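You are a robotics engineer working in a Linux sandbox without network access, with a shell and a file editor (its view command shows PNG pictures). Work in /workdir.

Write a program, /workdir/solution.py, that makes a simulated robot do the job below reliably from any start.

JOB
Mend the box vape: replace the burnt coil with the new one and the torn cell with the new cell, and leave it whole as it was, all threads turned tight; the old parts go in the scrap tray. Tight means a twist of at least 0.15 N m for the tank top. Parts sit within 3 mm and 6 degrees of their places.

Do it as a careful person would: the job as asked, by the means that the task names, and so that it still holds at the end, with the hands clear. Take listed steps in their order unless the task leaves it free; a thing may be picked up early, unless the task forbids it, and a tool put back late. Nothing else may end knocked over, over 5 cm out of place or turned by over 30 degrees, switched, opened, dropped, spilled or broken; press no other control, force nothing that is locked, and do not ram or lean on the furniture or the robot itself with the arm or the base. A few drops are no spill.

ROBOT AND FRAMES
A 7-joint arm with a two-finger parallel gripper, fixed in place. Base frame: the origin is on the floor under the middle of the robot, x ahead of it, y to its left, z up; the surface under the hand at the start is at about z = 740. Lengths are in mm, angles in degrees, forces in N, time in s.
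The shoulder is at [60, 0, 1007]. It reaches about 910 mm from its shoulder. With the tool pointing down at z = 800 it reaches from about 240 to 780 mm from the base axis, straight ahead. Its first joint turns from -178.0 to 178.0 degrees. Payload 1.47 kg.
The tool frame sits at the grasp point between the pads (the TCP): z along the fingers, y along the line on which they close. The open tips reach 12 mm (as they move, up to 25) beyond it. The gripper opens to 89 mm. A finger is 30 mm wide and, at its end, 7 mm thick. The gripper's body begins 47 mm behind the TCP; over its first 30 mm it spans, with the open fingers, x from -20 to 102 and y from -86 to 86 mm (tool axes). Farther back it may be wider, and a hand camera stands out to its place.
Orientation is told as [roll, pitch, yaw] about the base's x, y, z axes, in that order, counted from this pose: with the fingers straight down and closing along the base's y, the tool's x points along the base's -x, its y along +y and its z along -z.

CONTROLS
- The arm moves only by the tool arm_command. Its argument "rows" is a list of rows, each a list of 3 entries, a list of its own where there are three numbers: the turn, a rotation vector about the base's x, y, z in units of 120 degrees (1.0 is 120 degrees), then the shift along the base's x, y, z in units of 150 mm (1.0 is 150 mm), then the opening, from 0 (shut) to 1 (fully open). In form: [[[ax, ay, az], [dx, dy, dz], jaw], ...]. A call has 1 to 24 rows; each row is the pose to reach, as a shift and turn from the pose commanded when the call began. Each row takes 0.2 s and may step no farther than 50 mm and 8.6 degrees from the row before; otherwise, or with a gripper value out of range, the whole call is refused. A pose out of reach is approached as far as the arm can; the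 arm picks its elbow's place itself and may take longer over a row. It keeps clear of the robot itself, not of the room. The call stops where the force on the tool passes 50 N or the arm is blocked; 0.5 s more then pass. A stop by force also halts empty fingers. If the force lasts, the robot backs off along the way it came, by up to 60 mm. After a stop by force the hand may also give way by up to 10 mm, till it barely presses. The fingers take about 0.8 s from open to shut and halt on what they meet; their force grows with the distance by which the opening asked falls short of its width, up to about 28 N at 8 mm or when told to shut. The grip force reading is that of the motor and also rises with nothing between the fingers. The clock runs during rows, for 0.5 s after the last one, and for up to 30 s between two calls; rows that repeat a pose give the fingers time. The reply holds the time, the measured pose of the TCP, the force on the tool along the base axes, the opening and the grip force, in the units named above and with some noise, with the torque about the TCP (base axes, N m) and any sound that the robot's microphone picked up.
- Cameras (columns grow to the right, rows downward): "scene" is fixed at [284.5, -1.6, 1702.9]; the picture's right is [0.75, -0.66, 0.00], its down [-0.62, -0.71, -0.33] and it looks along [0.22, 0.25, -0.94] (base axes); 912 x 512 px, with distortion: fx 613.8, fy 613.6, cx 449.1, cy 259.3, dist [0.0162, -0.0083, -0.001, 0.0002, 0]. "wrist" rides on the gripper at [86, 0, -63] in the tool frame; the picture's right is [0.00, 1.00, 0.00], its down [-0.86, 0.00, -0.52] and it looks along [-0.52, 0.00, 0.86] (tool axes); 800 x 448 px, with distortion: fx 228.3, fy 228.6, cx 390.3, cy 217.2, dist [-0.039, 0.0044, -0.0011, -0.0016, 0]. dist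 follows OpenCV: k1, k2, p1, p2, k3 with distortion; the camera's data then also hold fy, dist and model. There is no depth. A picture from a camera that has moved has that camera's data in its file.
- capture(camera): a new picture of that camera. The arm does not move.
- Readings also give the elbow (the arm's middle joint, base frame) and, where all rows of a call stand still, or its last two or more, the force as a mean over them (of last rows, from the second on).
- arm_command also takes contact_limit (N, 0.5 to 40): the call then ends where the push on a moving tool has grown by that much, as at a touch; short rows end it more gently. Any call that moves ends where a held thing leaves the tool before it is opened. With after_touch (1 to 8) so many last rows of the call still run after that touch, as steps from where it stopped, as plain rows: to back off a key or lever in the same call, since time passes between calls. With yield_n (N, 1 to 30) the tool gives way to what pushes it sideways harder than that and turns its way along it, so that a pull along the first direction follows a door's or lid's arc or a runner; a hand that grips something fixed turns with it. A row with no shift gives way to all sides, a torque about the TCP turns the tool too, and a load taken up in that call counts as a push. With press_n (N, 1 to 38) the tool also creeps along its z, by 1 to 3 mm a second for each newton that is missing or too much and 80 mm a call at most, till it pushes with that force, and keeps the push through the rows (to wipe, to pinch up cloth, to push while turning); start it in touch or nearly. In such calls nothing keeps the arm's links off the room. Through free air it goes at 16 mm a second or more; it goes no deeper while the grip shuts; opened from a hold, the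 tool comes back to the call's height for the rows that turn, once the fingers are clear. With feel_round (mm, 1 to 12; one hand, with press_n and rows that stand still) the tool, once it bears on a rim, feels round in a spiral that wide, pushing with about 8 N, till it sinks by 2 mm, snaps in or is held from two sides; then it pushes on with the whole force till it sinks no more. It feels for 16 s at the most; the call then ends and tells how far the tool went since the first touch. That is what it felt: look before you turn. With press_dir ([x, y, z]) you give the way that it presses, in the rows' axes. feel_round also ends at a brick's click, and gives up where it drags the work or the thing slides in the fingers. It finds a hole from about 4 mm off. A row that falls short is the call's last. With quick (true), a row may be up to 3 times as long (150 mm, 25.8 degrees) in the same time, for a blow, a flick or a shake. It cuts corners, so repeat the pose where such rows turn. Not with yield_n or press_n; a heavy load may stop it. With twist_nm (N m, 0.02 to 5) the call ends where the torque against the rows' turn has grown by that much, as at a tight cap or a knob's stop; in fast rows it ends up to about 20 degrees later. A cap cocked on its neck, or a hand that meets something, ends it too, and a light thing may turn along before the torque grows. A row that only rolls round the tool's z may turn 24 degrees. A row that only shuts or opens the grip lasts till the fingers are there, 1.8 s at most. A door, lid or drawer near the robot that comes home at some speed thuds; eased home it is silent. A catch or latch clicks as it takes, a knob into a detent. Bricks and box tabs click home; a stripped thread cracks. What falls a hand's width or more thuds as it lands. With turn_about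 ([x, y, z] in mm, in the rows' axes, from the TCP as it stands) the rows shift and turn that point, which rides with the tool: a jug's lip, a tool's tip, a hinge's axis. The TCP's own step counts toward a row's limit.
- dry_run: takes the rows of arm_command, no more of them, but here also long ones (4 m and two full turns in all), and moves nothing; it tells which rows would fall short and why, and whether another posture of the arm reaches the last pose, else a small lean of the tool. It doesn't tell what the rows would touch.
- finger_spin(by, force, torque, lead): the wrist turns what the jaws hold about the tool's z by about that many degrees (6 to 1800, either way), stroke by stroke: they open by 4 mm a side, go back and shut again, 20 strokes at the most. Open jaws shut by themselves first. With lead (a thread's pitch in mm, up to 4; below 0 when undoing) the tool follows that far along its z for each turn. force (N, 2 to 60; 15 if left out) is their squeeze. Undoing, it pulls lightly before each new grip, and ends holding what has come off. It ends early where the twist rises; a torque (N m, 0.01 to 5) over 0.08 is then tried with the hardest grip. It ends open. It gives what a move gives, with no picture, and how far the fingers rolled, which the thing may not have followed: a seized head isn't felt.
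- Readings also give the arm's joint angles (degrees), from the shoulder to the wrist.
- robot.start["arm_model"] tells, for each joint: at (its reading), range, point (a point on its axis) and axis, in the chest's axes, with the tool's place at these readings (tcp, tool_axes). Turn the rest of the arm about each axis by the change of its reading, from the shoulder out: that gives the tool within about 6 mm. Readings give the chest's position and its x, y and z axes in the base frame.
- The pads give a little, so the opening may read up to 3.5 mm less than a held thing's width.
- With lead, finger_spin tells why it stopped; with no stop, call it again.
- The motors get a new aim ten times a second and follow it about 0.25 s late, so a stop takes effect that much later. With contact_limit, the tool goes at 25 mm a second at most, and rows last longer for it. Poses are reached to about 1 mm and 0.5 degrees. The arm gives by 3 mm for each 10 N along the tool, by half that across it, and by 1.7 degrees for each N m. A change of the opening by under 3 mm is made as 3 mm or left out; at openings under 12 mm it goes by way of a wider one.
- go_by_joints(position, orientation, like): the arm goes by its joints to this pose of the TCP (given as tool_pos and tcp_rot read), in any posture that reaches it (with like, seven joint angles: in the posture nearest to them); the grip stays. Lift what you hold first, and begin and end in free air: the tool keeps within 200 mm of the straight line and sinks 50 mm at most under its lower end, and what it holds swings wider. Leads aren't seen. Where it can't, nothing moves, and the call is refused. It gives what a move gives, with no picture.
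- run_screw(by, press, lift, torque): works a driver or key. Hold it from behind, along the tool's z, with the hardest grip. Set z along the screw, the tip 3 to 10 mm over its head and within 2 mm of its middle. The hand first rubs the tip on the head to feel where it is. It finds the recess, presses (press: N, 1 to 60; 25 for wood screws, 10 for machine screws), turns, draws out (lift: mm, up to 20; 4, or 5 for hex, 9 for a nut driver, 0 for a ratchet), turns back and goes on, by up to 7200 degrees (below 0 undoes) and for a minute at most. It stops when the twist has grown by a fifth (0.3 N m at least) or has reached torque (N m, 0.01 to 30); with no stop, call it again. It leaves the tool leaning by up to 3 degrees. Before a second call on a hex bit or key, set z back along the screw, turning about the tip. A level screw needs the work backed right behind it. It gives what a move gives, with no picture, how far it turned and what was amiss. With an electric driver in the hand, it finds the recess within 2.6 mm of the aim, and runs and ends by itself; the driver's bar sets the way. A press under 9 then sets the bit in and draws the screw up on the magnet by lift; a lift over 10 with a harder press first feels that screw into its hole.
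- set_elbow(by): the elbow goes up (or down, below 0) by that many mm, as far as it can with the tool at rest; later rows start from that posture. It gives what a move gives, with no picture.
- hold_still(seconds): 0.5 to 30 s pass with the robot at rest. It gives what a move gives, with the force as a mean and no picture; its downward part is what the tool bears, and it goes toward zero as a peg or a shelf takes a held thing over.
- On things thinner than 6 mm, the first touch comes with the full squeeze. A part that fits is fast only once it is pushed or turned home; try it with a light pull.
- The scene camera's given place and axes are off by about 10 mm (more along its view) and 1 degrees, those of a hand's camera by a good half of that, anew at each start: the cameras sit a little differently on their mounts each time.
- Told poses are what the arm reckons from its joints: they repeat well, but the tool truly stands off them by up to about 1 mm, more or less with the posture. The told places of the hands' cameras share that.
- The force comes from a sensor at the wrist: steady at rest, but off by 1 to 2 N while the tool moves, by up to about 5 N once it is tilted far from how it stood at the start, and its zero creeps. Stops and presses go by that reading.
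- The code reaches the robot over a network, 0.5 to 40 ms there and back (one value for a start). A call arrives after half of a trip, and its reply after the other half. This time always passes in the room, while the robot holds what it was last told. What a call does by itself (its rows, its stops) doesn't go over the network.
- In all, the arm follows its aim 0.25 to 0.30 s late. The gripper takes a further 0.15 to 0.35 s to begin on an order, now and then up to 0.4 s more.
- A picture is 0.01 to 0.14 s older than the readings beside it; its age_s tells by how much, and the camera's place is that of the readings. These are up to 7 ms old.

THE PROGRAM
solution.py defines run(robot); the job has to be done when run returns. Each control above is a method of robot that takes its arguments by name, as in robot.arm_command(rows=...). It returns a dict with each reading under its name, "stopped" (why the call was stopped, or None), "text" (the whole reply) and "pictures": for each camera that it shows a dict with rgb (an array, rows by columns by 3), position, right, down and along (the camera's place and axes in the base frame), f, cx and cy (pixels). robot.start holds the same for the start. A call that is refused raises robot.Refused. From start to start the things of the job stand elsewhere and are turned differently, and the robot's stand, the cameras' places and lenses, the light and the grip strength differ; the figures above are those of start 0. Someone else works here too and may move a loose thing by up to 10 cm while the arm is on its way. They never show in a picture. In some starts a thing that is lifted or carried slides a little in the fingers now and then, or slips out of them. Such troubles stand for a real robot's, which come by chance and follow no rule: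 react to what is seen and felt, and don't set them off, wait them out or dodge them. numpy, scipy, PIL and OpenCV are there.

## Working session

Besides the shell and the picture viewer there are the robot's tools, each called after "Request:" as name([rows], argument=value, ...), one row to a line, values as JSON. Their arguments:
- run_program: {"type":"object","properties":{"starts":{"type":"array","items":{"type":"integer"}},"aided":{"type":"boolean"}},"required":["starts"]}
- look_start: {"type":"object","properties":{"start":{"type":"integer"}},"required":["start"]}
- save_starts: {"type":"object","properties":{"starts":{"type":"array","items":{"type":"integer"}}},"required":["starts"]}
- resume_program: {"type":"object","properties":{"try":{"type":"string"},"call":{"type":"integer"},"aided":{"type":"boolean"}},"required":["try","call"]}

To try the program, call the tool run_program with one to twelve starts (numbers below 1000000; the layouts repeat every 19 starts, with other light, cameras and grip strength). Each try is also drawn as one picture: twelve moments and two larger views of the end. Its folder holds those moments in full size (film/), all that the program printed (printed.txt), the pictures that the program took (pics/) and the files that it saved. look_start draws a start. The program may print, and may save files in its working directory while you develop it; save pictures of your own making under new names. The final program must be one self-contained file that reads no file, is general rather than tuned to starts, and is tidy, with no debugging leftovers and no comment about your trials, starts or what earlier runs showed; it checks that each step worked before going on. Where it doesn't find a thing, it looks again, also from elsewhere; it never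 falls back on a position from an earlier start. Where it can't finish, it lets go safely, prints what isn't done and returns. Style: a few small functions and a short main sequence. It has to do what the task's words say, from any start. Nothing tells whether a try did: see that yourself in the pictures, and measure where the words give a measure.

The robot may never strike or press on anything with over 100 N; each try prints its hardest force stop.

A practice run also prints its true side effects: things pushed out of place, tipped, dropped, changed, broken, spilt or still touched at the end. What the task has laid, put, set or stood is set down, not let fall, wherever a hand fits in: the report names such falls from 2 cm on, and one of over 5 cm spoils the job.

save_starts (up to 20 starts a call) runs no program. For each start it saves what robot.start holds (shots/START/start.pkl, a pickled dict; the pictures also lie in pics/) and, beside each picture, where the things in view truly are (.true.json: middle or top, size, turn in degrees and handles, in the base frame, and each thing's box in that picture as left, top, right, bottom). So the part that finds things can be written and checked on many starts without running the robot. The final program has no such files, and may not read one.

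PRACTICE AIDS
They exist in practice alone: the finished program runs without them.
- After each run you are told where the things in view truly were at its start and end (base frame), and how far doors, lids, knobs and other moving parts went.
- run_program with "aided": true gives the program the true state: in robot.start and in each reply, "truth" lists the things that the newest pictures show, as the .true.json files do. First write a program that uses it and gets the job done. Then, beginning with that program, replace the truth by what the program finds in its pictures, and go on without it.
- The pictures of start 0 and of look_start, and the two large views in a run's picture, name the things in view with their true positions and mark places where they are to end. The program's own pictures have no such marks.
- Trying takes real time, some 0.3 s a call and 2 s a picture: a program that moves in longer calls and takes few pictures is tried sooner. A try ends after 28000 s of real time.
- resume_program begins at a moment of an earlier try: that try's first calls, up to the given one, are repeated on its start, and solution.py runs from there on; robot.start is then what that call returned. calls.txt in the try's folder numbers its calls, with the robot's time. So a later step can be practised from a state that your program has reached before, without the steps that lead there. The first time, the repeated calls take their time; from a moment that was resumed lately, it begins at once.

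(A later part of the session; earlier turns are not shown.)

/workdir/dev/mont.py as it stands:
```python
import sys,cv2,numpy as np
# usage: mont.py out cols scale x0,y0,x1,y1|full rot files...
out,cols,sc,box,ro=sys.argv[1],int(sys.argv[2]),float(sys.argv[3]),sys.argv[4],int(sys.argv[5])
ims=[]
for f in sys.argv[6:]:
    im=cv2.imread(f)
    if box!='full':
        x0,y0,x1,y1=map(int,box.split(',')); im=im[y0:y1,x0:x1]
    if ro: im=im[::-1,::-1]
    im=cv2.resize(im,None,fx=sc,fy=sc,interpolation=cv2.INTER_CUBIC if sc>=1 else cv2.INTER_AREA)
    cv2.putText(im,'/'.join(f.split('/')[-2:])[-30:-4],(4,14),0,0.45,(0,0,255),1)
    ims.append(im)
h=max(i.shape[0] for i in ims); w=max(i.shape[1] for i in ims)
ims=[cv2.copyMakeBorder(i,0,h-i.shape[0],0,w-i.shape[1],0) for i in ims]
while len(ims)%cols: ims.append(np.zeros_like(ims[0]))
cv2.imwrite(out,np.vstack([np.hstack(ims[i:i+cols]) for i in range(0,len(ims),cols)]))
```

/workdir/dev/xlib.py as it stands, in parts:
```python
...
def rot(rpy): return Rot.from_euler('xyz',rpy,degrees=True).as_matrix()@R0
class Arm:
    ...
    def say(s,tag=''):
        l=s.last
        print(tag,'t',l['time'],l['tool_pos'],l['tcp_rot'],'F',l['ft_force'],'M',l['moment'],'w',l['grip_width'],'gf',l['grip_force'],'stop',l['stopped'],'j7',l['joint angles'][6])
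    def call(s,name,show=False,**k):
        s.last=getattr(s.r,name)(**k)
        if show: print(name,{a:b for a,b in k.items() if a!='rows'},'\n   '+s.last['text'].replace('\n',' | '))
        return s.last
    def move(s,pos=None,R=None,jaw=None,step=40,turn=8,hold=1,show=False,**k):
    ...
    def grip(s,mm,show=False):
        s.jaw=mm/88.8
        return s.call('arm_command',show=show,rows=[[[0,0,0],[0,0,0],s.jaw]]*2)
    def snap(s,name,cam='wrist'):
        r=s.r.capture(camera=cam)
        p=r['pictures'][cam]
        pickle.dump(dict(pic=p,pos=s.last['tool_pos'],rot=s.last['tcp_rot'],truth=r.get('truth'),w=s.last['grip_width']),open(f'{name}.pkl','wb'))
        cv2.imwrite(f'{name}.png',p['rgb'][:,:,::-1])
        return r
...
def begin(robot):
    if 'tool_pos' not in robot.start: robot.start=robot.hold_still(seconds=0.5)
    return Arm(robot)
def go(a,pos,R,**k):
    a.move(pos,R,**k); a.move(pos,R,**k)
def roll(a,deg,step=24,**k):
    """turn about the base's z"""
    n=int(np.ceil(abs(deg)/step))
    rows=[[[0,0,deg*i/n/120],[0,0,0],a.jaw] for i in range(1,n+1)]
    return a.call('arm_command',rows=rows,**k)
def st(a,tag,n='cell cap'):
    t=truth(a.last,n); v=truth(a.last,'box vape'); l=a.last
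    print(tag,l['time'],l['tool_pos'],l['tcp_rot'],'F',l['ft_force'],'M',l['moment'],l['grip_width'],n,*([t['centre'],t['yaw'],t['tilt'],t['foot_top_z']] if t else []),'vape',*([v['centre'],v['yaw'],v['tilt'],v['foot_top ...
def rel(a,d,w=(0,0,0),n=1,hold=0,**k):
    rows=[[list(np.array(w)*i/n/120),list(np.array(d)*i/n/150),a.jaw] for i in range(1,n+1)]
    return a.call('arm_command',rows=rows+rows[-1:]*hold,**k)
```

```bash
cd /workdir; grep -v ^STOP runs/021_start0/printed.txt | cut -c1-250
```

```text
begin 567.1 [570.0, 193.2, 915.4] [-0.2, 0.0, 0.0] F [-0.1, -0.2, -0.2] M [0.03, -0.05, -0.01] 30.5 tank top [571.0, 193.0, 880.0] 25.0 0 [860.0, 900.0] vape [570.0, 175.0, 790.0] -89.0 0 [748.0, 833.0]  []
 t 567.1 [570.0, 193.2, 915.4] [-0.2, 0.0, 0.0] F [-0.1, -0.2, -0.2] M [0.03, -0.05, -0.01] w 30.5 gf 27.6 stop None j7 -143.2
insert 0 0 572.5 [570.1, 193.3, 890.8] [-0.1, 0.0, 0.3] F [-0.6, -0.5, 0.5] M [0.08, -0.09, 0.0] 30.5 tank top [570.0, 193.0, 855.0] 25.0 1 [835.0, 876.0] vape [570.0, 175.0, 791.0] -90.0 1 [748.0, 834.0] stopped in row 15: the force on the tool []
insert 1 0 579.6 [571.5, 193.4, 890.8] [-0.1, 0.1, -0.1] F [-0.4, -0.2, -2.3] M [0.09, -0.11, 0.01] 30.5 tank top [571.0, 194.0, 856.0] 25.0 1 [835.0, 876.0] vape [570.0, 175.0, 791.0] -90.0 1 [748.0, 834.0] stopped in row 14: the force on the tool [
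insert 2 0 586.5 [572.4, 193.3, 890.8] [0.1, -0.4, -0.1] F [-0.3, -0.4, -2.0] M [0.08, -0.06, 0.0] 30.5 tank top [573.0, 193.0, 855.0] 25.0 1 [835.0, 876.0] vape [571.0, 175.0, 791.0] -90.0 1 [748.0, 834.0] stopped in row 14: the force on the tool []
insert 3 0 593.5 [574.0, 193.5, 891.0] [0.0, 0.2, -0.1] F [0.1, 0.0, -1.9] M [0.01, -0.11, -0.01] 30.5 tank top [574.0, 194.0, 856.0] 25.0 2 [835.0, 876.0] vape [571.0, 176.0, 791.0] -90.0 2 [748.0, 834.0] stopped in row 14: the force on the tool []
insert 0 2 598.9 [569.8, 194.7, 901.8] [-0.2, 0.2, 0.2] F [-0.6, -2.9, -2.6] M [-0.29, -0.04, 0.01] 30.5 tank top [570.0, 195.0, 867.0] 25.0 1 [846.0, 887.0] vape [570.0, 176.0, 802.0] -90.0 1 [759.0, 845.0] stopped in row 6: the force on the tool  [
insert 0 -2 605.4 [570.2, 192.4, 891.0] [-0.1, -0.4, -0.1] F [-0.6, -0.3, 0.6] M [-0.07, -0.14, 0.0] 30.5 tank top [571.0, 192.0, 855.0] 24.0 1 [835.0, 876.0] vape [570.0, 175.0, 791.0] -90.0 1 [748.0, 833.0] stopped in row 14: the force on the tool 
insert 0 0 612.3 [570.2, 193.4, 891.0] [0.0, -0.2, -0.1] F [-0.2, -0.2, 0.8] M [-0.14, -0.18, 0.02] 30.5 tank top [570.0, 193.0, 855.0] 24.0 1 [835.0, 876.0] vape [570.0, 175.0, 791.0] -90.0 0 [748.0, 833.0] stopped in row 14: the force on the tool [
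insert 619.2 [570.1, 193.6, 890.7] [0.1, -0.2, 0.0] F [-0.2, -0.5, 0.2] M [0.08, -0.03, 0.01] 30.5 tank top [570.0, 194.0, 855.0] 24.0 0 [835.0, 875.0] vape [570.0, 176.0, 790.0] -90.0 0 [748.0, 833.0] stopped in row 13: the force on the tool []
press 620.2 [570.2, 193.7, 890.7] [0.1, -0.2, 0.0] F [-0.8, -0.5, 2.5] M [0.03, -0.01, 0.01] 30.5 tank top [571.0, 194.0, 855.0] 24.0 0 [835.0, 875.0] vape [571.0, 176.0, 791.0] -90.0 0 [748.0, 833.0]  []
turn 621.8 [569.8, 194.0, 890.5] [0.2, 0.0, -100.2] F [0.1, 0.2, 3.2] M [0.01, -0.05, -0.01] 30.5 tank top [570.0, 193.0, 855.0] -76.0 0 [835.0, 875.0] vape [570.0, 175.0, 790.0] -90.0 0 [748.0, 833.0]  []
turn 623.3 [570.0, 193.4, 890.3] [0.1, 0.1, 159.8] F [0.1, -0.8, 3.3] M [0.05, -0.09, 0.02] 30.5 tank top [569.0, 193.0, 855.0] -176.0 0 [835.0, 875.0] vape [570.0, 175.0, 791.0] -90.0 0 [748.0, 833.0]  []
turn 624.9 [570.0, 193.1, 890.1] [0.2, 0.1, 59.8] F [-1.4, -1.1, 3.4] M [-0.04, 0.0, 0.02] 30.5 tank top [570.0, 194.0, 855.0] 84.0 0 [835.0, 875.0] vape [570.0, 175.0, 791.0] -90.0 0 [748.0, 833.0]  []
regrip 633.8 [570.2, 193.6, 890.4] [0.0, 0.0, -0.3] F [-0.7, 0.1, 2.5] M [-0.06, -0.05, 0.0] 30.0 tank top [570.0, 193.0, 855.0] 83.0 0 [835.0, 875.0] vape [570.0, 175.0, 790.0] -90.0 0 [748.0, 833.0]  []
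turn 635.4 [570.1, 193.5, 890.2] [0.0, -0.2, -100.5] F [-0.7, -0.3, 3.0] M [0.04, -0.07, 0.01] 30.0 tank top [570.0, 193.0, 854.0] -17.0 0 [834.0, 874.0] vape [570.0, 175.0, 790.0] -90.0 0 [748.0, 833.0]  []
turn 636.9 [570.1, 193.7, 890.0] [-0.1, -0.2, 159.5] F [-1.4, 0.1, 3.1] M [0.03, -0.09, 0.03] 30.0 tank top [570.0, 193.0, 854.0] -117.0 0 [834.0, 874.0] vape [570.0, 175.0, 790.0] -90.0 0 [748.0, 833.0]  []
turn 638.5 [570.1, 193.5, 889.8] [0.0, -0.3, 59.7] F [-0.5, 0.1, 2.8] M [0.04, -0.05, -0.01] 30.0 tank top [570.0, 193.0, 854.0] 143.0 0 [834.0, 874.0] vape [570.0, 175.0, 790.0] -91.0 0 [748.0, 833.0]  []
regrip 647.2 [569.9, 193.6, 890.1] [-0.2, 0.1, 0.2] F [-0.8, -0.5, 2.3] M [-0.02, -0.02, 0.01] 30.0 tank top [570.0, 194.0, 854.0] 143.0 0 [834.0, 874.0] vape [570.0, 176.0, 791.0] -90.0 0 [748.0, 833.0]  []
turn 649.1 [570.2, 193.7, 889.8] [-0.1, 0.2, -100.2] F [-0.3, -0.4, 3.1] M [0.02, -0.12, 0.01] 30.0 tank top [570.0, 193.0, 854.0] 43.0 0 [834.0, 874.0] vape [570.0, 175.0, 790.0] -90.0 0 [748.0, 833.0]  []
turn 650.7 [570.6, 193.4, 889.8] [-0.2, 0.2, 159.7] F [-0.8, 0.2, 2.8] M [0.0, -0.04, 0.02] 30.0 tank top [570.0, 193.0, 854.0] -57.0 0 [834.0, 874.0] vape [570.0, 175.0, 790.0] -90.0 0 [748.0, 833.0]  []
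turn 652.2 [570.1, 193.3, 889.6] [-0.2, 0.1, 59.7] F [-0.8, 0.3, 2.8] M [-0.02, -0.04, 0.03] 30.0 tank top [570.0, 193.0, 853.0] -157.0 0 [833.0, 873.0] vape [570.0, 175.0, 790.0] -91.0 0 [748.0, 833.0]  []
regrip 661.1 [570.1, 193.9, 889.3] [-0.3, -0.2, 0.1] F [-0.7, -1.1, 2.7] M [0.08, -0.03, 0.01] 30.5 tank top [570.0, 194.0, 853.0] -157.0 0 [833.0, 873.0] vape [570.0, 176.0, 791.0] -90.0 0 [748.0, 833.0]  []
turn 662.7 [570.2, 193.6, 889.1] [-0.1, -0.1, -100.3] F [0.3, -1.2, 2.9] M [0.04, -0.18, 0.02] 30.5 tank top [570.0, 194.0, 853.0] 103.0 0 [833.0, 873.0] vape [570.0, 176.0, 791.0] -90.0 0 [748.0, 833.0]  []
turn 664.3 [570.2, 193.2, 888.9] [-0.2, 0.0, -176.4] F [-0.2, -0.4, 1.2] M [0.0, -0.07, -0.19] 30.5 tank top [570.0, 193.0, 853.0] 26.0 0 [833.0, 873.0] vape [570.0, 175.0, 791.0] -89.0 0 [748.0, 833.0] stopped in row 5: the torque grew by the []
time: 664.3
tool_pos: [570.2, 193.2, 888.9]
tcp_rot: [-0.2, 0.0, -176.4]
ft_force: [-0.2, -0.4, 1.2]
moment: [0.0, -0.07, -0.19]
grip_width: 30.5
grip_force: 27.8
joint angles: [5.4, 19.5, 17.0, 106.1, -6.6, 55.3, 21.7]
elbow: [203.0, 29.0, 1266.0]
joints allow a turn about the tool's z of: [160.0, -230.0]
chest position: [0.2, -0.1, 1006.9]
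chest axes: [[1.0, 0.0, 0.0], [0.0, 1.0, 0.0], [0.0, 0.0, 1.0]]
stopped in row 5: the torque grew by the amount asked; the commanded pose is now the measured one
```

```bash
cd /workdir/dev; tail -3 ../runs/021_start0/calls.txt; cat > e19.py <<'EOF'
def run(robot):
    a=begin(robot); a.jaw=0
    T='tank top'
    st(a,'begin',T)
    for k in range(14):
        roll(a,-2); st(a,'turn',T)
    for k in range(3):
        roll(a,1); st(a,'relax',T)
    a.grip(42); st(a,'open',T); 
    for k in range(1):
        roll(a,-100); go(a,[570,193.5,888],a.R); a.grip(0); st(a,'grip',T)
    for k in range(16):
        roll(a,2); st(a,'undo',T)
    rows=[[[0,0,-3*i/120],[0,0,0],0] for i in range(1,20)]
    a.call('arm_command',rows=rows,twist_nm=0.2); st(a,'tight',T)
    a.call('hold_still',seconds=0.5); st(a,'tight',T)
    a.grip(42); st(a,'open',T); a.move([570,193,930],rot([0,0,90])); a.move([570,157,930],rot([0,0,90]));  a.snap('f0'); a.move([570,157,900],rot([0,0,90]));  a.snap('f1'); a.say()
EOF
cat xlib.py e19.py > ../solution.py
```

```text
404 662.7 s arm_command
405 664.3 s arm_command
406 664.3 s capture
```

Request:
resume_program(try="runs/021_start0", call=405, aided=true)

```text
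start 0: the program ran to its end; ended at 706 s after 46 calls; force stops 0; side effects: none; picture: runs/022_start0/film.png
truly, at the start (base frame, mm): new coil middle [487.0, 297.0, 752.0], turned 45.0 degrees; tank glass middle [570.0, 193.0, 845.0], turned -90.0 degrees; new cell middle [602.0, 354.0, 772.0], turned 128.0 degrees; tank top middle [570.0, 193.0, 853.0], turned -90.0 degrees; drip tip middle [570.0, 193.0, 878.0], turned -90.0 degrees; cell cap middle [570.0, 157.0, 831.0], turned -90.0 degrees; scrap top [560.0, -15.0, 744.0], turned -90.0 degrees; box vape middle [570.0, 175.0, 790.0], turned -90.0 degrees; spares holder middle [540.0, 345.0, 753.0], turned -90.0 degrees
truly, at the end (base frame, mm): tank glass middle [570.0, 193.0, 845.0], turned -98.0 degrees; tank top middle [570.0, 193.0, 853.0], turned 10.0 degrees; drip tip middle [570.0, 193.0, 878.0], turned 10.0 degrees; cell cap middle [570.0, 157.0, 831.0], turned -86.0 degrees; burnt coil middle [545.0, -15.0, 756.0], turned -85.0 degrees; torn cell middle [580.0, -16.0, 776.0], turned -100.0 degrees; scrap top [560.0, -15.0, 744.0], turned -90.0 degrees; box vape middle [570.0, 175.0, 790.0], turned -90.0 degrees; scrap tray middle [560.0, -15.0, 750.0], turned -90.0 degrees; spares holder middle [540.0, 345.0, 753.0], turned -90.0 degrees; vape leaflet middle [805.0, 236.0, 873.0], turned -92.0 degrees; thumb nut middle [550.0, -190.0, 747.0], turned -90.0 degrees; thumb nut middle [610.0, -190.0, 747.0], turned -90.0 degrees; thumb nut middle [490.0, -190.0, 747.0], turned -90.0 degrees; thumb nut middle [670.0, -190.0, 747.0], turned -90.0 degrees; bearing bar middle [535.0, -260.0, 747.0], turned -90.0 degrees
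0 [833.0, 873.0] vape [570.0, 175.0, 791.0] -89.0 0 [748.0, 833.0]  []
undo 689.6 [569.9, 193.9, 888.0] [-0.7, -0.4, 76.6] F [-0.4, -0.2, 0.0] M [0.05, -0.04, -0.07] 30.5 tank top [570.0, 193.0, 853.0] 27.0 0 [833.0, 873.0] vape [570.0, 175.0, 791.0] -89.0 0 [748.0, 833.0]  []
undo 690.3 [569.8, 193.9, 888.0] [-0.7, -0.4, 78.7] F [-0.7, 0.3, 0.5] M [0.0, -0.07, -0.07] 30.5 tank top [570.0, 193.0, 853.0] 29.0 0 [833.0, 873.0] vape [570.0, 175.0, 790.0] -89.0 0 [748.0, 833.0]  []
undo 691.1 [569.8, 193.9, 888.0] [-0.7, -0.4, 80.7] F [-0.9, 0.3, 0.2] M [0.0, -0.11, -0.07] 30.5 tank top [570.0, 193.0, 853.0] 31.0 0 [833.0, 873.0] vape [570.0, 175.0, 790.0] -89.0 0 [748.0, 833.0]  []
undo 691.8 [569.7, 193.9, 888.0] [-0.7, -0.4, 82.6] F [-0.8, -0.1, 0.4] M [0.07, -0.09, -0.06] 30.5 tank top [570.0, 193.0, 853.0] 33.0 0 [833.0, 873.0] vape [570.0, 175.0, 790.0] -89.0 0 [748.0, 833.0]  []
undo 692.6 [569.7, 193.9, 888.0] [-0.7, -0.4, 84.5] F [-0.8, -0.2, 0.1] M [0.04, -0.11, -0.04] 30.5 tank top [570.0, 193.0, 853.0] 35.0 0 [833.0, 873.0] vape [570.0, 175.0, 790.0] -89.0 0 [748.0, 833.0]  []
undo 693.3 [569.8, 193.8, 888.0] [-0.6, -0.4, 86.8] F [-1.0, -0.2, 0.4] M [0.05, -0.08, -0.05] 30.5 tank top [570.0, 193.0, 853.0] 37.0 0 [833.0, 873.0] vape [570.0, 175.0, 791.0] -89.0 0 [748.0, 833.0]  []
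undo 694.1 [569.8, 193.8, 888.0] [-0.6, -0.4, 88.9] F [-0.9, -0.1, 0.1] M [0.01, -0.11, -0.03] 30.5 tank top [570.0, 193.0, 853.0] 39.0 0 [833.0, 873.0] vape [570.0, 175.0, 791.0] -89.0 0 [748.0, 833.0]  []
undo 694.8 [569.7, 193.8, 888.0] [-0.6, -0.4, 90.8] F [-0.7, -0.4, 0.7] M [0.06, -0.07, -0.03] 30.5 tank top [570.0, 193.0, 853.0] 41.0 0 [833.0, 873.0] vape [570.0, 175.0, 791.0] -89.0 0 [748.0, 833.0]  []
tight 699.6 [570.9, 193.7, 887.8] [-0.7, -0.4, 59.2] F [0.0, -0.2, 0.4] M [0.01, -0.07, 0.0] 30.5 tank top [570.0, 193.0, 853.0] 10.0 0 [833.0, 873.0] vape [570.0, 175.0, 790.0] -90.0 0 [748.0, 833.0] stopped in row 12: the torque grew by th []
tight 700.6 [570.9, 193.7, 887.8] [-0.7, -0.4, 59.2] F [-0.3, -0.1, 0.2] M [-0.02, -0.09, 0.0] 30.5 tank top [570.0, 193.0, 853.0] 10.0 0 [833.0, 873.0] vape [570.0, 175.0, 790.0] -90.0 0 [748.0, 833.0]  []
open 702.0 [570.9, 193.7, 887.8] [-0.7, -0.4, 59.2] F [-0.6, 0.0, 0.4] M [0.01, -0.1, 0.0] 42.1 tank top [570.0, 193.0, 853.0] 10.0 0 [833.0, 873.0] vape [570.0, 175.0, 790.0] -90.0 0 [748.0, 833.0]  []
 t 705.5 [570.0, 157.1, 899.7] [0.1, 0.2, 89.9] F [0.1, -0.1, 0.4] M [0.03, -0.01, 0.01] w 42.1 gf 0.1 stop None j7 108.0
```

```bash
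cd /workdir; grep -v ^STOP runs/022_start0/printed.txt | cut -c1-250
```

```text
begin 663.8 [569.8, 193.2, 890.6] [-0.3, -0.2, -176.3] F [-0.2, -0.5, 1.8] M [0.0, -0.08, -0.25] 29.7 tank top [570.0, 193.0, 853.0] 18.0 0 [833.0, 873.0] vape [570.0, 175.0, 790.0] -89.0 0 [748.0, 833.0] stopped in row 5: the torque grew by the []
turn 664.6 [569.8, 193.3, 890.6] [-0.3, -0.2, -177.7] F [0.1, -0.3, 0.7] M [0.04, -0.09, 0.07] 29.7 tank top [570.0, 193.0, 853.0] 17.0 0 [833.0, 873.0] vape [570.0, 175.0, 791.0] -90.0 0 [748.0, 833.0]  []
turn 665.3 [570.1, 193.1, 890.6] [-0.3, -0.1, -179.3] F [0.3, -0.6, 0.6] M [0.04, -0.04, 0.32] 29.7 tank top [570.0, 193.0, 853.0] 16.0 0 [833.0, 873.0] vape [570.0, 175.0, 791.0] -91.0 0 [748.0, 833.0]  []
turn 666.1 [570.1, 193.1, 890.6] [-0.3, -0.1, 178.5] F [-0.2, -0.3, 0.3] M [0.0, -0.09, 0.35] 29.7 tank top [570.0, 193.0, 853.0] 15.0 0 [833.0, 873.0] vape [570.0, 175.0, 790.0] -91.0 0 [748.0, 833.0]  []
turn 666.8 [570.1, 193.2, 890.6] [-0.3, -0.1, 176.6] F [-0.2, -0.3, 0.4] M [-0.02, -0.05, 0.35] 29.7 tank top [570.0, 193.0, 853.0] 13.0 0 [833.0, 873.0] vape [570.0, 175.0, 790.0] -91.0 0 [748.0, 833.0]  []
turn 667.6 [570.0, 193.2, 890.7] [-0.3, -0.1, 174.7] F [-0.4, -0.5, 0.1] M [0.03, -0.08, 0.38] 29.7 tank top [570.0, 193.0, 853.0] 12.0 0 [833.0, 873.0] vape [570.0, 175.0, 790.0] -91.0 0 [748.0, 833.0]  []
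turn 668.3 [570.0, 193.2, 890.7] [-0.3, -0.1, 172.7] F [-0.7, -0.4, 0.0] M [0.0, -0.11, 0.41] 29.7 tank top [570.0, 193.0, 853.0] 11.0 0 [833.0, 873.0] vape [570.0, 175.0, 790.0] -91.0 0 [748.0, 833.0]  []
turn 669.1 [570.0, 193.3, 890.8] [-0.2, -0.1, 170.9] F [-0.1, -0.3, 0.3] M [-0.03, -0.05, 0.44] 29.7 tank top [570.0, 193.0, 853.0] 9.0 0 [833.0, 873.0] vape [570.0, 175.0, 790.0] -91.0 0 [748.0, 833.0]  []
turn 669.9 [570.0, 193.3, 890.9] [-0.2, -0.1, 169.0] F [-0.3, -0.1, 0.5] M [-0.05, -0.08, 0.47] 29.7 tank top [570.0, 193.0, 853.0] 8.0 0 [833.0, 873.0] vape [570.0, 175.0, 790.0] -91.0 0 [748.0, 833.0]  []
turn 670.6 [570.2, 193.3, 891.0] [-0.2, 0.0, 166.5] F [-0.5, -0.6, 2.5] M [0.02, -0.02, 0.37] 30.0 tank top [570.0, 193.0, 853.0] 8.0 0 [833.0, 873.0] vape [570.0, 175.0, 790.0] -91.0 0 [748.0, 833.0]  []
turn 671.4 [570.5, 193.2, 890.7] [-0.4, -0.2, 164.5] F [-0.2, -0.7, 3.2] M [0.02, -0.04, 0.34] 30.0 tank top [570.0, 193.0, 853.0] 8.0 0 [833.0, 873.0] vape [570.0, 175.0, 790.0] -91.0 0 [748.0, 833.0]  []
turn 672.1 [570.7, 193.1, 890.8] [-0.4, -0.1, 162.6] F [-0.4, -0.7, 2.8] M [0.01, -0.07, 0.35] 30.5 tank top [570.0, 193.0, 853.0] 8.0 0 [833.0, 873.0] vape [570.0, 175.0, 790.0] -91.0 0 [748.0, 833.0]  []
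turn 672.9 [570.4, 193.3, 890.8] [-0.3, 0.0, 160.8] F [0.4, -0.9, 2.8] M [-0.09, -0.09, 0.3] 30.5 tank top [570.0, 193.0, 853.0] 8.0 0 [833.0, 873.0] vape [570.0, 175.0, 791.0] -91.0 0 [748.0, 833.0]  []
turn 673.6 [570.5, 193.2, 890.8] [-0.4, -0.4, 158.7] F [0.2, -0.9, 3.1] M [0.01, -0.06, 0.27] 30.5 tank top [570.0, 193.0, 853.0] 8.0 0 [833.0, 873.0] vape [570.0, 175.0, 790.0] -91.0 0 [748.0, 833.0]  []
turn 674.4 [570.4, 193.2, 890.7] [-0.4, -0.3, 156.4] F [-0.5, -1.2, 2.9] M [0.08, -0.11, 0.25] 30.5 tank top [570.0, 193.0, 853.0] 8.0 0 [833.0, 873.0] vape [570.0, 175.0, 790.0] -91.0 0 [748.0, 833.0]  []
relax 675.1 [570.4, 193.3, 890.7] [-0.4, -0.3, 156.7] F [-0.5, -0.5, 2.8] M [0.05, -0.08, -0.03] 30.5 tank top [570.0, 193.0, 853.0] 8.0 0 [833.0, 873.0] vape [570.0, 175.0, 790.0] -91.0 0 [748.0, 833.0]  []
relax 675.9 [570.3, 193.3, 890.7] [-0.4, -0.3, 157.8] F [-0.7, -0.2, 3.3] M [0.01, -0.08, -0.05] 30.5 tank top [570.0, 193.0, 853.0] 9.0 0 [833.0, 873.0] vape [570.0, 175.0, 790.0] -90.0 0 [748.0, 833.0]  []
relax 676.6 [569.8, 193.3, 891.0] [-0.4, -0.4, 158.4] F [-1.2, -0.3, 3.4] M [-0.01, -0.04, -0.19] 30.5 tank top [570.0, 193.0, 853.0] 10.0 0 [833.0, 873.0] vape [570.0, 175.0, 790.0] -89.0 0 [748.0, 833.0]  []
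open 678.0 [569.9, 193.2, 890.2] [-0.4, -0.4, 158.9] F [-0.3, -0.1, 0.2] M [0.01, -0.07, 0.0] 42.1 tank top [570.0, 193.0, 853.0] 10.0 0 [833.0, 873.0] vape [570.0, 175.0, 790.0] -89.0 0 [748.0, 833.0]  []
grip 682.8 [570.8, 193.9, 888.2] [-0.6, -0.3, 58.6] F [-0.4, 0.2, 0.3] M [0.0, -0.09, 0.01] 30.5 tank top [570.0, 193.0, 853.0] 9.0 0 [833.0, 873.0] vape [570.0, 175.0, 791.0] -89.0 0 [748.0, 833.0]  []
undo 683.5 [570.5, 193.9, 888.2] [-0.6, -0.3, 60.5] F [-1.0, -0.3, 0.3] M [0.07, -0.09, -0.18] 30.5 tank top [570.0, 193.0, 853.0] 11.0 0 [833.0, 873.0] vape [570.0, 175.0, 791.0] -89.0 0 [748.0, 833.0]  []
undo 684.3 [570.4, 193.9, 888.2] [-0.6, -0.3, 62.3] F [-1.0, -0.3, 0.4] M [0.08, -0.11, -0.15] 30.5 tank top [570.0, 193.0, 853.0] 13.0 0 [833.0, 873.0] vape [570.0, 175.0, 791.0] -89.0 0 [748.0, 833.0]  []
undo 685.0 [570.3, 193.8, 888.2] [-0.6, -0.3, 64.5] F [-0.8, -0.1, 0.2] M [0.07, -0.08, -0.14] 30.5 tank top [570.0, 193.0, 853.0] 15.0 0 [833.0, 873.0] vape [570.0, 175.0, 791.0] -89.0 0 [748.0, 833.0]  []
undo 685.8 [570.3, 193.8, 888.2] [-0.6, -0.3, 66.4] F [-1.0, 0.2, 0.4] M [0.01, -0.1, -0.11] 30.5 tank top [570.0, 193.0, 853.0] 17.0 0 [833.0, 873.0] vape [570.0, 175.0, 791.0] -89.0 0 [748.0, 833.0]  []
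undo 686.6 [570.1, 193.9, 888.0] [-0.6, -0.3, 68.4] F [-0.9, 0.1, 0.1] M [0.02, -0.1, -0.09] 30.5 tank top [570.0, 193.0, 853.0] 19.0 0 [833.0, 873.0] vape [570.0, 175.0, 791.0] -89.0 0 [748.0, 833.0]  []
undo 687.3 [570.0, 193.9, 888.0] [-0.7, -0.3, 70.7] F [-0.8, -0.3, 0.2] M [0.05, -0.1, -0.09] 30.5 tank top [570.0, 193.0, 853.0] 21.0 0 [833.0, 873.0] vape [570.0, 175.0, 791.0] -89.0 0 [748.0, 833.0]  []
undo 688.1 [569.9, 193.9, 888.0] [-0.7, -0.3, 72.6] F [-0.6, -0.7, 0.1] M [0.09, -0.09, -0.08] 30.5 tank top [570.0, 193.0, 853.0] 23.0 0 [833.0, 873.0] vape [570.0, 175.0, 790.0] -89.0 0 [748.0, 833.0]  []
undo 688.8 [570.0, 193.9, 888.0] [-0.6, -0.3, 74.7] F [-0.5, -0.2, 0.2] M [0.02, -0.12, -0.06] 30.5 tank top [570.0, 193.0, 853.0] 25.0 0 [833.0, 873.0] vape [570.0, 175.0, 791.0] -89.0 0 [748.0, 833.0]  []
undo 689.6 [569.9, 193.9, 888.0] [-0.7, -0.4, 76.6] F [-0.4, -0.2, 0.0] M [0.05, -0.04, -0.07] 30.5 tank top [570.0, 193.0, 853.0] 27.0 0 [833.0, 873.0] vape [570.0, 175.0, 791.0] -89.0 0 [748.0, 833.0]  []
undo 690.3 [569.8, 193.9, 888.0] [-0.7, -0.4, 78.7] F [-0.7, 0.3, 0.5] M [0.0, -0.07, -0.07] 30.5 tank top [570.0, 193.0, 853.0] 29.0 0 [833.0, 873.0] vape [570.0, 175.0, 790.0] -89.0 0 [748.0, 833.0]  []
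undo 691.1 [569.8, 193.9, 888.0] [-0.7, -0.4, 80.7] F [-0.9, 0.3, 0.2] M [0.0, -0.11, -0.07] 30.5 tank top [570.0, 193.0, 853.0] 31.0 0 [833.0, 873.0] vape [570.0, 175.0, 790.0] -89.0 0 [748.0, 833.0]  []
undo 691.8 [569.7, 193.9, 888.0] [-0.7, -0.4, 82.6] F [-0.8, -0.1, 0.4] M [0.07, -0.09, -0.06] 30.5 tank top [570.0, 193.0, 853.0] 33.0 0 [833.0, 873.0] vape [570.0, 175.0, 790.0] -89.0 0 [748.0, 833.0]  []
undo 692.6 [569.7, 193.9, 888.0] [-0.7, -0.4, 84.5] F [-0.8, -0.2, 0.1] M [0.04, -0.11, -0.04] 30.5 tank top [570.0, 193.0, 853.0] 35.0 0 [833.0, 873.0] vape [570.0, 175.0, 790.0] -89.0 0 [748.0, 833.0]  []
undo 693.3 [569.8, 193.8, 888.0] [-0.6, -0.4, 86.8] F [-1.0, -0.2, 0.4] M [0.05, -0.08, -0.05] 30.5 tank top [570.0, 193.0, 853.0] 37.0 0 [833.0, 873.0] vape [570.0, 175.0, 791.0] -89.0 0 [748.0, 833.0]  []
undo 694.1 [569.8, 193.8, 888.0] [-0.6, -0.4, 88.9] F [-0.9, -0.1, 0.1] M [0.01, -0.11, -0.03] 30.5 tank top [570.0, 193.0, 853.0] 39.0 0 [833.0, 873.0] vape [570.0, 175.0, 791.0] -89.0 0 [748.0, 833.0]  []
undo 694.8 [569.7, 193.8, 888.0] [-0.6, -0.4, 90.8] F [-0.7, -0.4, 0.7] M [0.06, -0.07, -0.03] 30.5 tank top [570.0, 193.0, 853.0] 41.0 0 [833.0, 873.0] vape [570.0, 175.0, 791.0] -89.0 0 [748.0, 833.0]  []
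tight 699.6 [570.9, 193.7, 887.8] [-0.7, -0.4, 59.2] F [0.0, -0.2, 0.4] M [0.01, -0.07, 0.0] 30.5 tank top [570.0, 193.0, 853.0] 10.0 0 [833.0, 873.0] vape [570.0, 175.0, 790.0] -90.0 0 [748.0, 833.0] stopped in row 12: the torque grew by th []
tight 700.6 [570.9, 193.7, 887.8] [-0.7, -0.4, 59.2] F [-0.3, -0.1, 0.2] M [-0.02, -0.09, 0.0] 30.5 tank top [570.0, 193.0, 853.0] 10.0 0 [833.0, 873.0] vape [570.0, 175.0, 790.0] -90.0 0 [748.0, 833.0]  []
open 702.0 [570.9, 193.7, 887.8] [-0.7, -0.4, 59.2] F [-0.6, 0.0, 0.4] M [0.01, -0.1, 0.0] 42.1 tank top [570.0, 193.0, 853.0] 10.0 0 [833.0, 873.0] vape [570.0, 175.0, 790.0] -90.0 0 [748.0, 833.0]  []
 t 705.5 [570.0, 157.1, 899.7] [0.1, 0.2, 89.9] F [0.1, -0.1, 0.4] M [0.03, -0.01, 0.01] w 42.1 gf 0.1 stop None j7 108.0
```

```bash
cd /workdir; cut -c1-200 runs/015_start0/printed.txt | tail -22; tail -3 runs/022_start0/calls.txt; cd dev; cat > e20.py <<'EOF'
def run(robot):
    a=begin(robot); a.jaw=40/88.8
    Y=rot([0,0,90])
    go(a,[570,156,849],Y); a.grip(0); st(a,'deep'); a.snap('g0')
    # tilt the cap's top away from the tank, about the cap's foot
    for k in range(12):
        f=a.last['ft_force']
        rel(a,[0,0,0.3],[1,0,0],turn_about=[0,0,-29]); st(a,'pry')
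        if 'heard' in a.last['text'] or abs(a.last['moment'][0])>0.6 or np.linalg.norm(a.last['ft_force'])>15: break
    for k in range(10):
        rel(a,[0,0,1]); st(a,'up')
        if 'heard' in a.last['text']: break
    a.snap('g1')
EOF
cat xlib.py e20.py > ../solution.py
```

```text
deep 282.0 [570.1, 156.7, 849.8] [-0.2, 0.0, 89.8] F [-0.1, 0.0, 0.0] M [-0.01, -0.05, 0.0] 27.5 cell cap [570.0, 157.0, 831.0] -90.0 0 [820.0, 841.0] vape [570.0, 175.0, 790.0] -90.0 0 [748.0, 833.0]
lift 282.9 [569.8, 156.7, 849.8] [-0.2, 0.0, 89.8] F [-0.2, 0.0, -1.8] M [0.01, -0.09, -0.02] 27.5 cell cap [570.0, 157.0, 831.0] -90.0 0 [820.0, 841.0] vape [570.0, 175.0, 791.0] -90.0 0 [748.0, 833.
side 283.7 [571.4, 157.1, 850.7] [0.6, 0.1, 89.8] F [-0.6, -0.3, -1.5] M [0.01, -0.09, -0.01] 27.5 cell cap [571.0, 157.0, 832.0] -90.0 1 [821.0, 842.0] vape [570.0, 175.0, 792.0] -90.0 1 [749.0, 834.
side 284.4 [572.1, 157.0, 850.4] [0.8, 0.2, 89.7] F [-1.9, -0.3, -1.5] M [0.0, 0.03, -0.04] 27.5 cell cap [572.0, 157.0, 832.0] -90.0 1 [821.0, 842.0] vape [571.0, 175.0, 791.0] -90.0 1 [748.0, 834.0]
side 285.2 [573.6, 156.6, 850.5] [1.7, -0.1, 89.7] F [-3.3, -0.4, -1.0] M [-0.01, 0.18, 0.0] 27.5 cell cap [573.0, 157.0, 832.0] -90.0 2 [821.0, 843.0] vape [571.0, 175.0, 792.0] -90.0 2 [748.0, 835.0
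side 286.0 [574.8, 156.6, 850.2] [2.7, 0.0, 89.7] F [-5.1, -1.3, 0.6] M [0.01, 0.31, 0.0] 27.5 cell cap [574.0, 157.0, 831.0] -90.0 3 [820.0, 843.0] vape [572.0, 175.0, 791.0] -90.0 3 [748.0, 834.0]  
side 286.7 [576.3, 156.6, 850.2] [3.4, 0.0, 89.7] F [-5.6, -0.2, 0.1] M [-0.05, 0.3, -0.01] 27.5 cell cap [575.0, 157.0, 831.0] -90.0 4 [820.0, 843.0] vape [572.0, 175.0, 791.0] -90.0 4 [748.0, 835.0]
side 287.5 [576.7, 156.8, 850.3] [4.0, 0.1, 89.7] F [-9.7, -1.9, 1.4] M [-0.04, 0.1, 0.0] 27.5 cell cap [575.0, 157.0, 832.0] -90.0 4 [820.0, 843.0] vape [572.0, 175.0, 791.0] -90.0 4 [748.0, 835.0]  
side 288.2 [577.0, 156.8, 850.3] [4.5, 0.1, 89.7] F [-10.7, -2.1, 1.2] M [-0.02, -0.04, 0.01] 27.5 cell cap [575.0, 157.0, 832.0] -90.0 4 [820.0, 843.0] vape [572.0, 175.0, 791.0] -90.0 4 [748.0, 835.
up 289.0 [577.0, 156.9, 850.3] [4.5, 0.1, 89.7] F [-10.3, -1.9, -0.1] M [-0.01, -0.05, 0.0] 27.5 cell cap [575.0, 157.0, 832.0] -90.0 4 [820.0, 843.0] vape [572.0, 175.0, 791.0] -90.0 4 [748.0, 835.0]
up 289.7 [577.0, 156.9, 850.3] [4.5, 0.2, 89.7] F [-10.4, -1.9, -0.5] M [-0.03, -0.04, 0.0] 27.5 cell cap [575.0, 157.0, 832.0] -90.0 4 [820.0, 843.0] vape [572.0, 175.0, 791.0] -90.0 4 [748.0, 835.0]
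up 290.5 [577.0, 157.0, 850.3] [4.5, 0.2, 89.7] F [-9.2, -1.4, -1.9] M [-0.07, -0.04, 0.0] 27.5 cell cap [575.0, 157.0, 832.0] -90.0 4 [820.0, 843.0] vape [572.0, 175.0, 791.0] -90.0 4 [748.0, 835.0] 
up 291.2 [577.1, 157.0, 850.4] [4.5, 0.2, 89.8] F [-9.6, -1.1, -3.4] M [0.0, -0.05, -0.03] 27.5 cell cap [575.0, 157.0, 832.0] -90.0 4 [820.0, 843.0] vape [572.0, 175.0, 792.0] -90.0 4 [748.0, 835.0] 
up 292.0 [577.1, 157.1, 850.4] [4.5, 0.2, 89.8] F [-9.3, -0.3, -5.1] M [-0.06, -0.13, -0.03] 27.5 cell cap [575.0, 157.0, 832.0] -90.0 4 [820.0, 843.0] vape [572.0, 175.0, 792.0] -90.0 4 [748.0, 835.0
up 292.7 [579.3, 157.4, 855.6] [4.6, 0.1, 89.7] F [-7.4, -1.0, 0.1] M [0.05, 0.11, -0.02] 27.5 cell cap [577.0, 157.0, 837.0] -90.0 4 [825.0, 848.0] vape [572.0, 175.0, 791.0] -90.0 4 [748.0, 835.0]  
up 293.5 [579.3, 157.8, 855.8] [4.6, 0.1, 89.8] F [-6.4, -0.4, -1.3] M [0.04, 0.11, -0.03] 27.5 cell cap [577.0, 158.0, 837.0] -90.0 4 [825.0, 849.0] vape [572.0, 175.0, 791.0] -90.0 4 [748.0, 835.0] 
up 294.2 [579.4, 157.5, 856.6] [4.6, 0.1, 89.7] F [-7.1, -0.8, -1.3] M [0.05, 0.1, -0.03] 27.5 cell cap [578.0, 158.0, 838.0] -90.0 5 [826.0, 850.0] vape [572.0, 175.0, 791.0] -90.0 4 [748.0, 835.0]  
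up 295.0 [579.3, 157.6, 857.8] [4.5, 0.0, 89.8] F [-6.1, 0.4, -1.1] M [-0.01, 0.11, -0.02] 27.5 cell cap [578.0, 158.0, 839.0] -90.0 4 [828.0, 851.0] vape [572.0, 175.0, 791.0] -90.0 4 [748.0, 835.0] 
up 295.7 [579.8, 157.7, 859.1] [4.6, 0.0, 89.8] F [-6.0, 0.3, -1.4] M [0.0, 0.1, -0.02] 27.5 cell cap [578.0, 158.0, 840.0] -90.0 4 [829.0, 852.0] vape [572.0, 175.0, 791.0] -90.0 4 [748.0, 835.0]  []
449 704.5 s capture
450 705.5 s arm_command
451 705.5 s capture
```

Request:
resume_program(try="runs/022_start0", call=450, aided=true)

```text
start 0: the program ran to its end; ended at 726 s after 27 calls; force stops 0; side effects: vp cell cap is still touched; picture: runs/023_start0/film.png
truly, at the start (base frame, mm): new coil middle [487.0, 297.0, 752.0], turned 45.0 degrees; tank glass middle [570.0, 193.0, 845.0], turned -90.0 degrees; new cell middle [602.0, 354.0, 772.0], turned 128.0 degrees; tank top middle [570.0, 193.0, 853.0], turned -90.0 degrees; drip tip middle [570.0, 193.0, 878.0], turned -90.0 degrees; cell cap middle [570.0, 157.0, 831.0], turned -90.0 degrees; scrap top [560.0, -15.0, 744.0], turned -90.0 degrees; box vape middle [570.0, 175.0, 790.0], turned -90.0 degrees; spares holder middle [540.0, 345.0, 753.0], turned -90.0 degrees
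truly, at the end (base frame, mm): tank glass middle [568.0, 190.0, 861.0], turned -96.0 degrees; tank top middle [568.0, 190.0, 869.0], turned 11.0 degrees; drip tip middle [568.0, 189.0, 893.0], turned 11.0 degrees; cell cap middle [569.0, 155.0, 845.0], turned -83.0 degrees; burnt coil middle [545.0, -15.0, 756.0], turned -85.0 degrees; torn cell middle [580.0, -16.0, 776.0], turned -100.0 degrees; scrap top [560.0, -15.0, 744.0], turned -90.0 degrees; box vape middle [569.0, 174.0, 806.0], turned -89.0 degrees; scrap tray middle [560.0, -15.0, 750.0], turned -90.0 degrees; spares holder middle [540.0, 345.0, 753.0], turned -90.0 degrees; vape leaflet middle [805.0, 236.0, 873.0], turned -92.0 degrees; thumb nut middle [550.0, -190.0, 747.0], turned -90.0 degrees; thumb nut middle [610.0, -190.0, 747.0], turned -90.0 degrees; thumb nut middle [490.0, -190.0, 747.0], turned -90.0 degrees; thumb nut middle [670.0, -190.0, 747.0], turned -90.0 degrees; bearing bar middle [535.0, -260.0, 747.0], turned -90.0 degrees
8.1 [569.8, 150.5, 853.0] [0.1, -10.5, 89.9] F [-1.0, -0.3, -2.9] M [-0.05, -0.01, -0.02] 27.3 cell cap [570.0, 155.0, 835.0] -83.0 2 [824.0, 846.0] vape [570.0, 174.0, 795.0] -89.0 2 [752.0, 839.0]  []
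pry 718.9 [569.6, 150.1, 852.9] [-0.1, -11.6, 89.8] F [-0.6, -1.2, -3.0] M [-0.11, 0.02, -0.03] 27.3 cell cap [569.0, 155.0, 835.0] -83.0 2 [824.0, 846.0] vape [570.0, 174.0, 795.0] -89.0 2 [752.0, 839.0]  []
up 719.6 [569.4, 150.2, 854.1] [-0.1, -11.7, 89.9] F [-0.9, -0.5, -2.7] M [-0.09, -0.05, -0.04] 27.3 cell cap [569.0, 155.0, 836.0] -83.0 2 [825.0, 847.0] vape [570.0, 174.0, 797.0] -89.0 2 [753.0, 840.0]  []
up 720.4 [569.4, 150.0, 855.3] [-0.2, -11.7, 89.9] F [-0.5, -0.4, -2.8] M [-0.08, -0.04, -0.03] 27.3 cell cap [569.0, 155.0, 837.0] -83.0 2 [826.0, 849.0] vape [570.0, 174.0, 798.0] -89.0 2 [754.0, 842.0]  []
up 721.1 [569.5, 150.1, 856.4] [-0.2, -11.7, 89.9] F [-0.3, -0.1, -2.8] M [-0.1, -0.09, -0.03] 27.3 cell cap [569.0, 155.0, 839.0] -83.0 2 [827.0, 850.0] vape [570.0, 174.0, 799.0] -89.0 2 [755.0, 843.0]  []
up 721.9 [569.6, 150.0, 856.4] [-0.2, -11.7, 89.9] F [-0.5, -0.1, -2.5] M [-0.09, -0.06, -0.03] 27.3 cell cap [569.0, 155.0, 838.0] -83.0 2 [827.0, 850.0] vape [570.0, 174.0, 799.0] -89.0 2 [755.0, 843.0]  []
up 722.6 [569.3, 150.3, 857.5] [-0.2, -11.7, 89.9] F [-0.5, -0.1, -3.0] M [-0.06, -0.09, -0.03] 27.3 cell cap [569.0, 155.0, 840.0] -83.0 2 [828.0, 851.0] vape [570.0, 174.0, 800.0] -89.0 2 [756.0, 844.0]  []
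up 723.4 [569.5, 150.2, 858.8] [-0.2, -11.7, 89.9] F [-0.1, -0.2, -2.6] M [-0.06, -0.03, -0.02] 27.3 cell cap [569.0, 155.0, 841.0] -83.0 2 [830.0, 852.0] vape [569.0, 174.0, 801.0] -89.0 2 [757.0, 845.0]  []
up 724.1 [569.3, 150.2, 859.7] [-0.2, -11.7, 89.9] F [-0.1, -0.4, -2.6] M [-0.04, -0.03, -0.01] 27.3 cell cap [569.0, 155.0, 842.0] -83.0 2 [831.0, 853.0] vape [569.0, 174.0, 802.0] -89.0 2 [758.0, 846.0]  []
up 724.9 [569.5, 150.2, 860.8] [-0.2, -11.7, 89.9] F [-0.7, -0.6, -2.5] M [-0.02, -0.09, -0.02] 27.3 cell cap [569.0, 155.0, 843.0] -83.0 2 [832.0, 854.0] vape [569.0, 174.0, 804.0] -89.0 2 [760.0, 847.0]  []
up 725.6 [569.2, 150.4, 862.1] [-0.2, -11.7, 89.9] F [-0.7, -0.7, -2.7] M [0.02, -0.11, -0.02] 27.3 cell cap [569.0, 155.0, 844.0] -83.0 2 [833.0, 855.0] vape [569.0, 174.0, 805.0] -89.0 2 [761.0, 849.0]  []
up 726.4 [569.2, 150.2, 863.3] [-0.2, -11.7, 89.9] F [-0.8, -0.4, -2.9] M [-0.02, -0.13, -0.03] 27.3 cell cap [569.0, 155.0, 845.0] -83.0 2 [834.0, 857.0] vape [569.0, 174.0, 806.0] -89.0 2 [762.0, 850.0]  []
```

```bash
cd /workdir; grep -v ^STOP runs/023_start0/printed.txt | cut -c1-250;  python dev/mont.py /tmp/m.png 2 2 200,30,600,330 1 runs/022_start0/f?.png runs/023_start0/g?.png
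```

```text
deep 709.0 [569.5, 156.3, 849.0] [0.1, 0.4, 89.8] F [-0.1, -0.2, 0.6] M [-0.01, -0.07, 0.01] 27.5 cell cap vape [570.0, 175.0, 791.0] -91.0 0 [748.0, 833.0]  []
pry 709.8 [569.3, 156.1, 849.0] [-0.1, -0.5, 89.8] F [-0.5, -0.5, 0.4] M [-0.04, 0.01, 0.0] 27.5 cell cap [569.0, 157.0, 831.0] -86.0 0 [820.0, 841.0] vape [570.0, 175.0, 791.0] -91.0 0 [748.0, 833.0]  []
pry 710.6 [569.6, 155.9, 849.0] [0.1, -1.7, 89.8] F [-0.5, -0.4, 0.4] M [-0.08, -0.09, 0.0] 27.5 cell cap [569.0, 157.0, 831.0] -85.0 0 [820.0, 841.0] vape [570.0, 175.0, 791.0] -90.0 0 [748.0, 833.0]  []
pry 712.1 [570.0, 154.4, 850.3] [-0.1, -2.9, 89.8] F [-0.3, -0.1, 0.0] M [-0.05, -0.05, 0.0] 27.5 cell cap [570.0, 156.0, 832.0] -85.0 1 [821.0, 843.0] vape [570.0, 174.0, 792.0] -90.0 1 [749.0, 835.0]  []
pry 712.8 [570.0, 154.3, 850.4] [-0.1, -3.8, 89.8] F [-0.6, -0.3, -0.1] M [-0.12, -0.12, -0.01] 27.5 cell cap [570.0, 156.0, 832.0] -85.0 1 [821.0, 843.0] vape [570.0, 175.0, 792.0] -90.0 1 [749.0, 835.0]  []
pry 713.6 [570.2, 153.4, 850.6] [0.0, -4.6, 89.8] F [0.0, -0.5, 0.1] M [-0.1, -0.01, 0.0] 27.5 cell cap [570.0, 156.0, 832.0] -85.0 1 [821.0, 843.0] vape [570.0, 175.0, 792.0] -90.0 1 [749.0, 836.0]  []
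pry 714.4 [570.2, 153.5, 851.5] [0.1, -5.9, 89.7] F [-0.9, -0.3, -2.6] M [-0.12, -0.1, -0.02] 27.3 cell cap [570.0, 156.0, 833.0] -84.0 1 [823.0, 844.0] vape [570.0, 175.0, 793.0] -89.0 1 [750.0, 837.0]  []
pry 715.1 [570.1, 153.1, 851.0] [0.1, -6.5, 89.8] F [-0.3, -0.1, -2.8] M [-0.12, 0.04, -0.03] 27.3 cell cap [570.0, 156.0, 833.0] -84.0 1 [822.0, 844.0] vape [570.0, 175.0, 793.0] -89.0 1 [750.0, 836.0]  []
pry 715.9 [570.1, 152.4, 852.2] [0.1, -7.9, 89.7] F [-0.4, -0.7, -2.7] M [-0.1, -0.06, -0.04] 27.3 cell cap [570.0, 156.0, 834.0] -84.0 1 [823.0, 845.0] vape [570.0, 175.0, 794.0] -89.0 1 [751.0, 838.0]  []
pry 716.6 [570.3, 152.0, 852.2] [0.2, -8.8, 89.9] F [-0.3, -0.6, -2.7] M [-0.06, -0.04, -0.01] 27.3 cell cap [570.0, 156.0, 834.0] -83.0 1 [823.0, 845.0] vape [570.0, 175.0, 794.0] -89.0 1 [751.0, 838.0]  []
pry 717.4 [569.5, 151.2, 852.1] [-0.1, -9.7, 90.0] F [-0.3, -0.2, -2.3] M [-0.06, -0.07, -0.01] 27.3 cell cap [569.0, 155.0, 834.0] -83.0 2 [823.0, 845.0] vape [570.0, 174.0, 794.0] -89.0 2 [751.0, 838.0]  []
pry 718.1 [569.8, 150.5, 853.0] [0.1, -10.5, 89.9] F [-1.0, -0.3, -2.9] M [-0.05, -0.01, -0.02] 27.3 cell cap [570.0, 155.0, 835.0] -83.0 2 [824.0, 846.0] vape [570.0, 174.0, 795.0] -89.0 2 [752.0, 839.0]  []
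pry 718.9 [569.6, 150.1, 852.9] [-0.1, -11.6, 89.8] F [-0.6, -1.2, -3.0] M [-0.11, 0.02, -0.03] 27.3 cell cap [569.0, 155.0, 835.0] -83.0 2 [824.0, 846.0] vape [570.0, 174.0, 795.0] -89.0 2 [752.0, 839.0]  []
up 719.6 [569.4, 150.2, 854.1] [-0.1, -11.7, 89.9] F [-0.9, -0.5, -2.7] M [-0.09, -0.05, -0.04] 27.3 cell cap [569.0, 155.0, 836.0] -83.0 2 [825.0, 847.0] vape [570.0, 174.0, 797.0] -89.0 2 [753.0, 840.0]  []
up 720.4 [569.4, 150.0, 855.3] [-0.2, -11.7, 89.9] F [-0.5, -0.4, -2.8] M [-0.08, -0.04, -0.03] 27.3 cell cap [569.0, 155.0, 837.0] -83.0 2 [826.0, 849.0] vape [570.0, 174.0, 798.0] -89.0 2 [754.0, 842.0]  []
up 721.1 [569.5, 150.1, 856.4] [-0.2, -11.7, 89.9] F [-0.3, -0.1, -2.8] M [-0.1, -0.09, -0.03] 27.3 cell cap [569.0, 155.0, 839.0] -83.0 2 [827.0, 850.0] vape [570.0, 174.0, 799.0] -89.0 2 [755.0, 843.0]  []
up 721.9 [569.6, 150.0, 856.4] [-0.2, -11.7, 89.9] F [-0.5, -0.1, -2.5] M [-0.09, -0.06, -0.03] 27.3 cell cap [569.0, 155.0, 838.0] -83.0 2 [827.0, 850.0] vape [570.0, 174.0, 799.0] -89.0 2 [755.0, 843.0]  []
up 722.6 [569.3, 150.3, 857.5] [-0.2, -11.7, 89.9] F [-0.5, -0.1, -3.0] M [-0.06, -0.09, -0.03] 27.3 cell cap [569.0, 155.0, 840.0] -83.0 2 [828.0, 851.0] vape [570.0, 174.0, 800.0] -89.0 2 [756.0, 844.0]  []
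up 723.4 [569.5, 150.2, 858.8] [-0.2, -11.7, 89.9] F [-0.1, -0.2, -2.6] M [-0.06, -0.03, -0.02] 27.3 cell cap [569.0, 155.0, 841.0] -83.0 2 [830.0, 852.0] vape [569.0, 174.0, 801.0] -89.0 2 [757.0, 845.0]  []
up 724.1 [569.3, 150.2, 859.7] [-0.2, -11.7, 89.9] F [-0.1, -0.4, -2.6] M [-0.04, -0.03, -0.01] 27.3 cell cap [569.0, 155.0, 842.0] -83.0 2 [831.0, 853.0] vape [569.0, 174.0, 802.0] -89.0 2 [758.0, 846.0]  []
up 724.9 [569.5, 150.2, 860.8] [-0.2, -11.7, 89.9] F [-0.7, -0.6, -2.5] M [-0.02, -0.09, -0.02] 27.3 cell cap [569.0, 155.0, 843.0] -83.0 2 [832.0, 854.0] vape [569.0, 174.0, 804.0] -89.0 2 [760.0, 847.0]  []
up 725.6 [569.2, 150.4, 862.1] [-0.2, -11.7, 89.9] F [-0.7, -0.7, -2.7] M [0.02, -0.11, -0.02] 27.3 cell cap [569.0, 155.0, 844.0] -83.0 2 [833.0, 855.0] vape [569.0, 174.0, 805.0] -89.0 2 [761.0, 849.0]  []
up 726.4 [569.2, 150.2, 863.3] [-0.2, -11.7, 89.9] F [-0.8, -0.4, -2.9] M [-0.02, -0.13, -0.03] 27.3 cell cap [569.0, 155.0, 845.0] -83.0 2 [834.0, 857.0] vape [569.0, 174.0, 806.0] -89.0 2 [762.0, 850.0]  []
```

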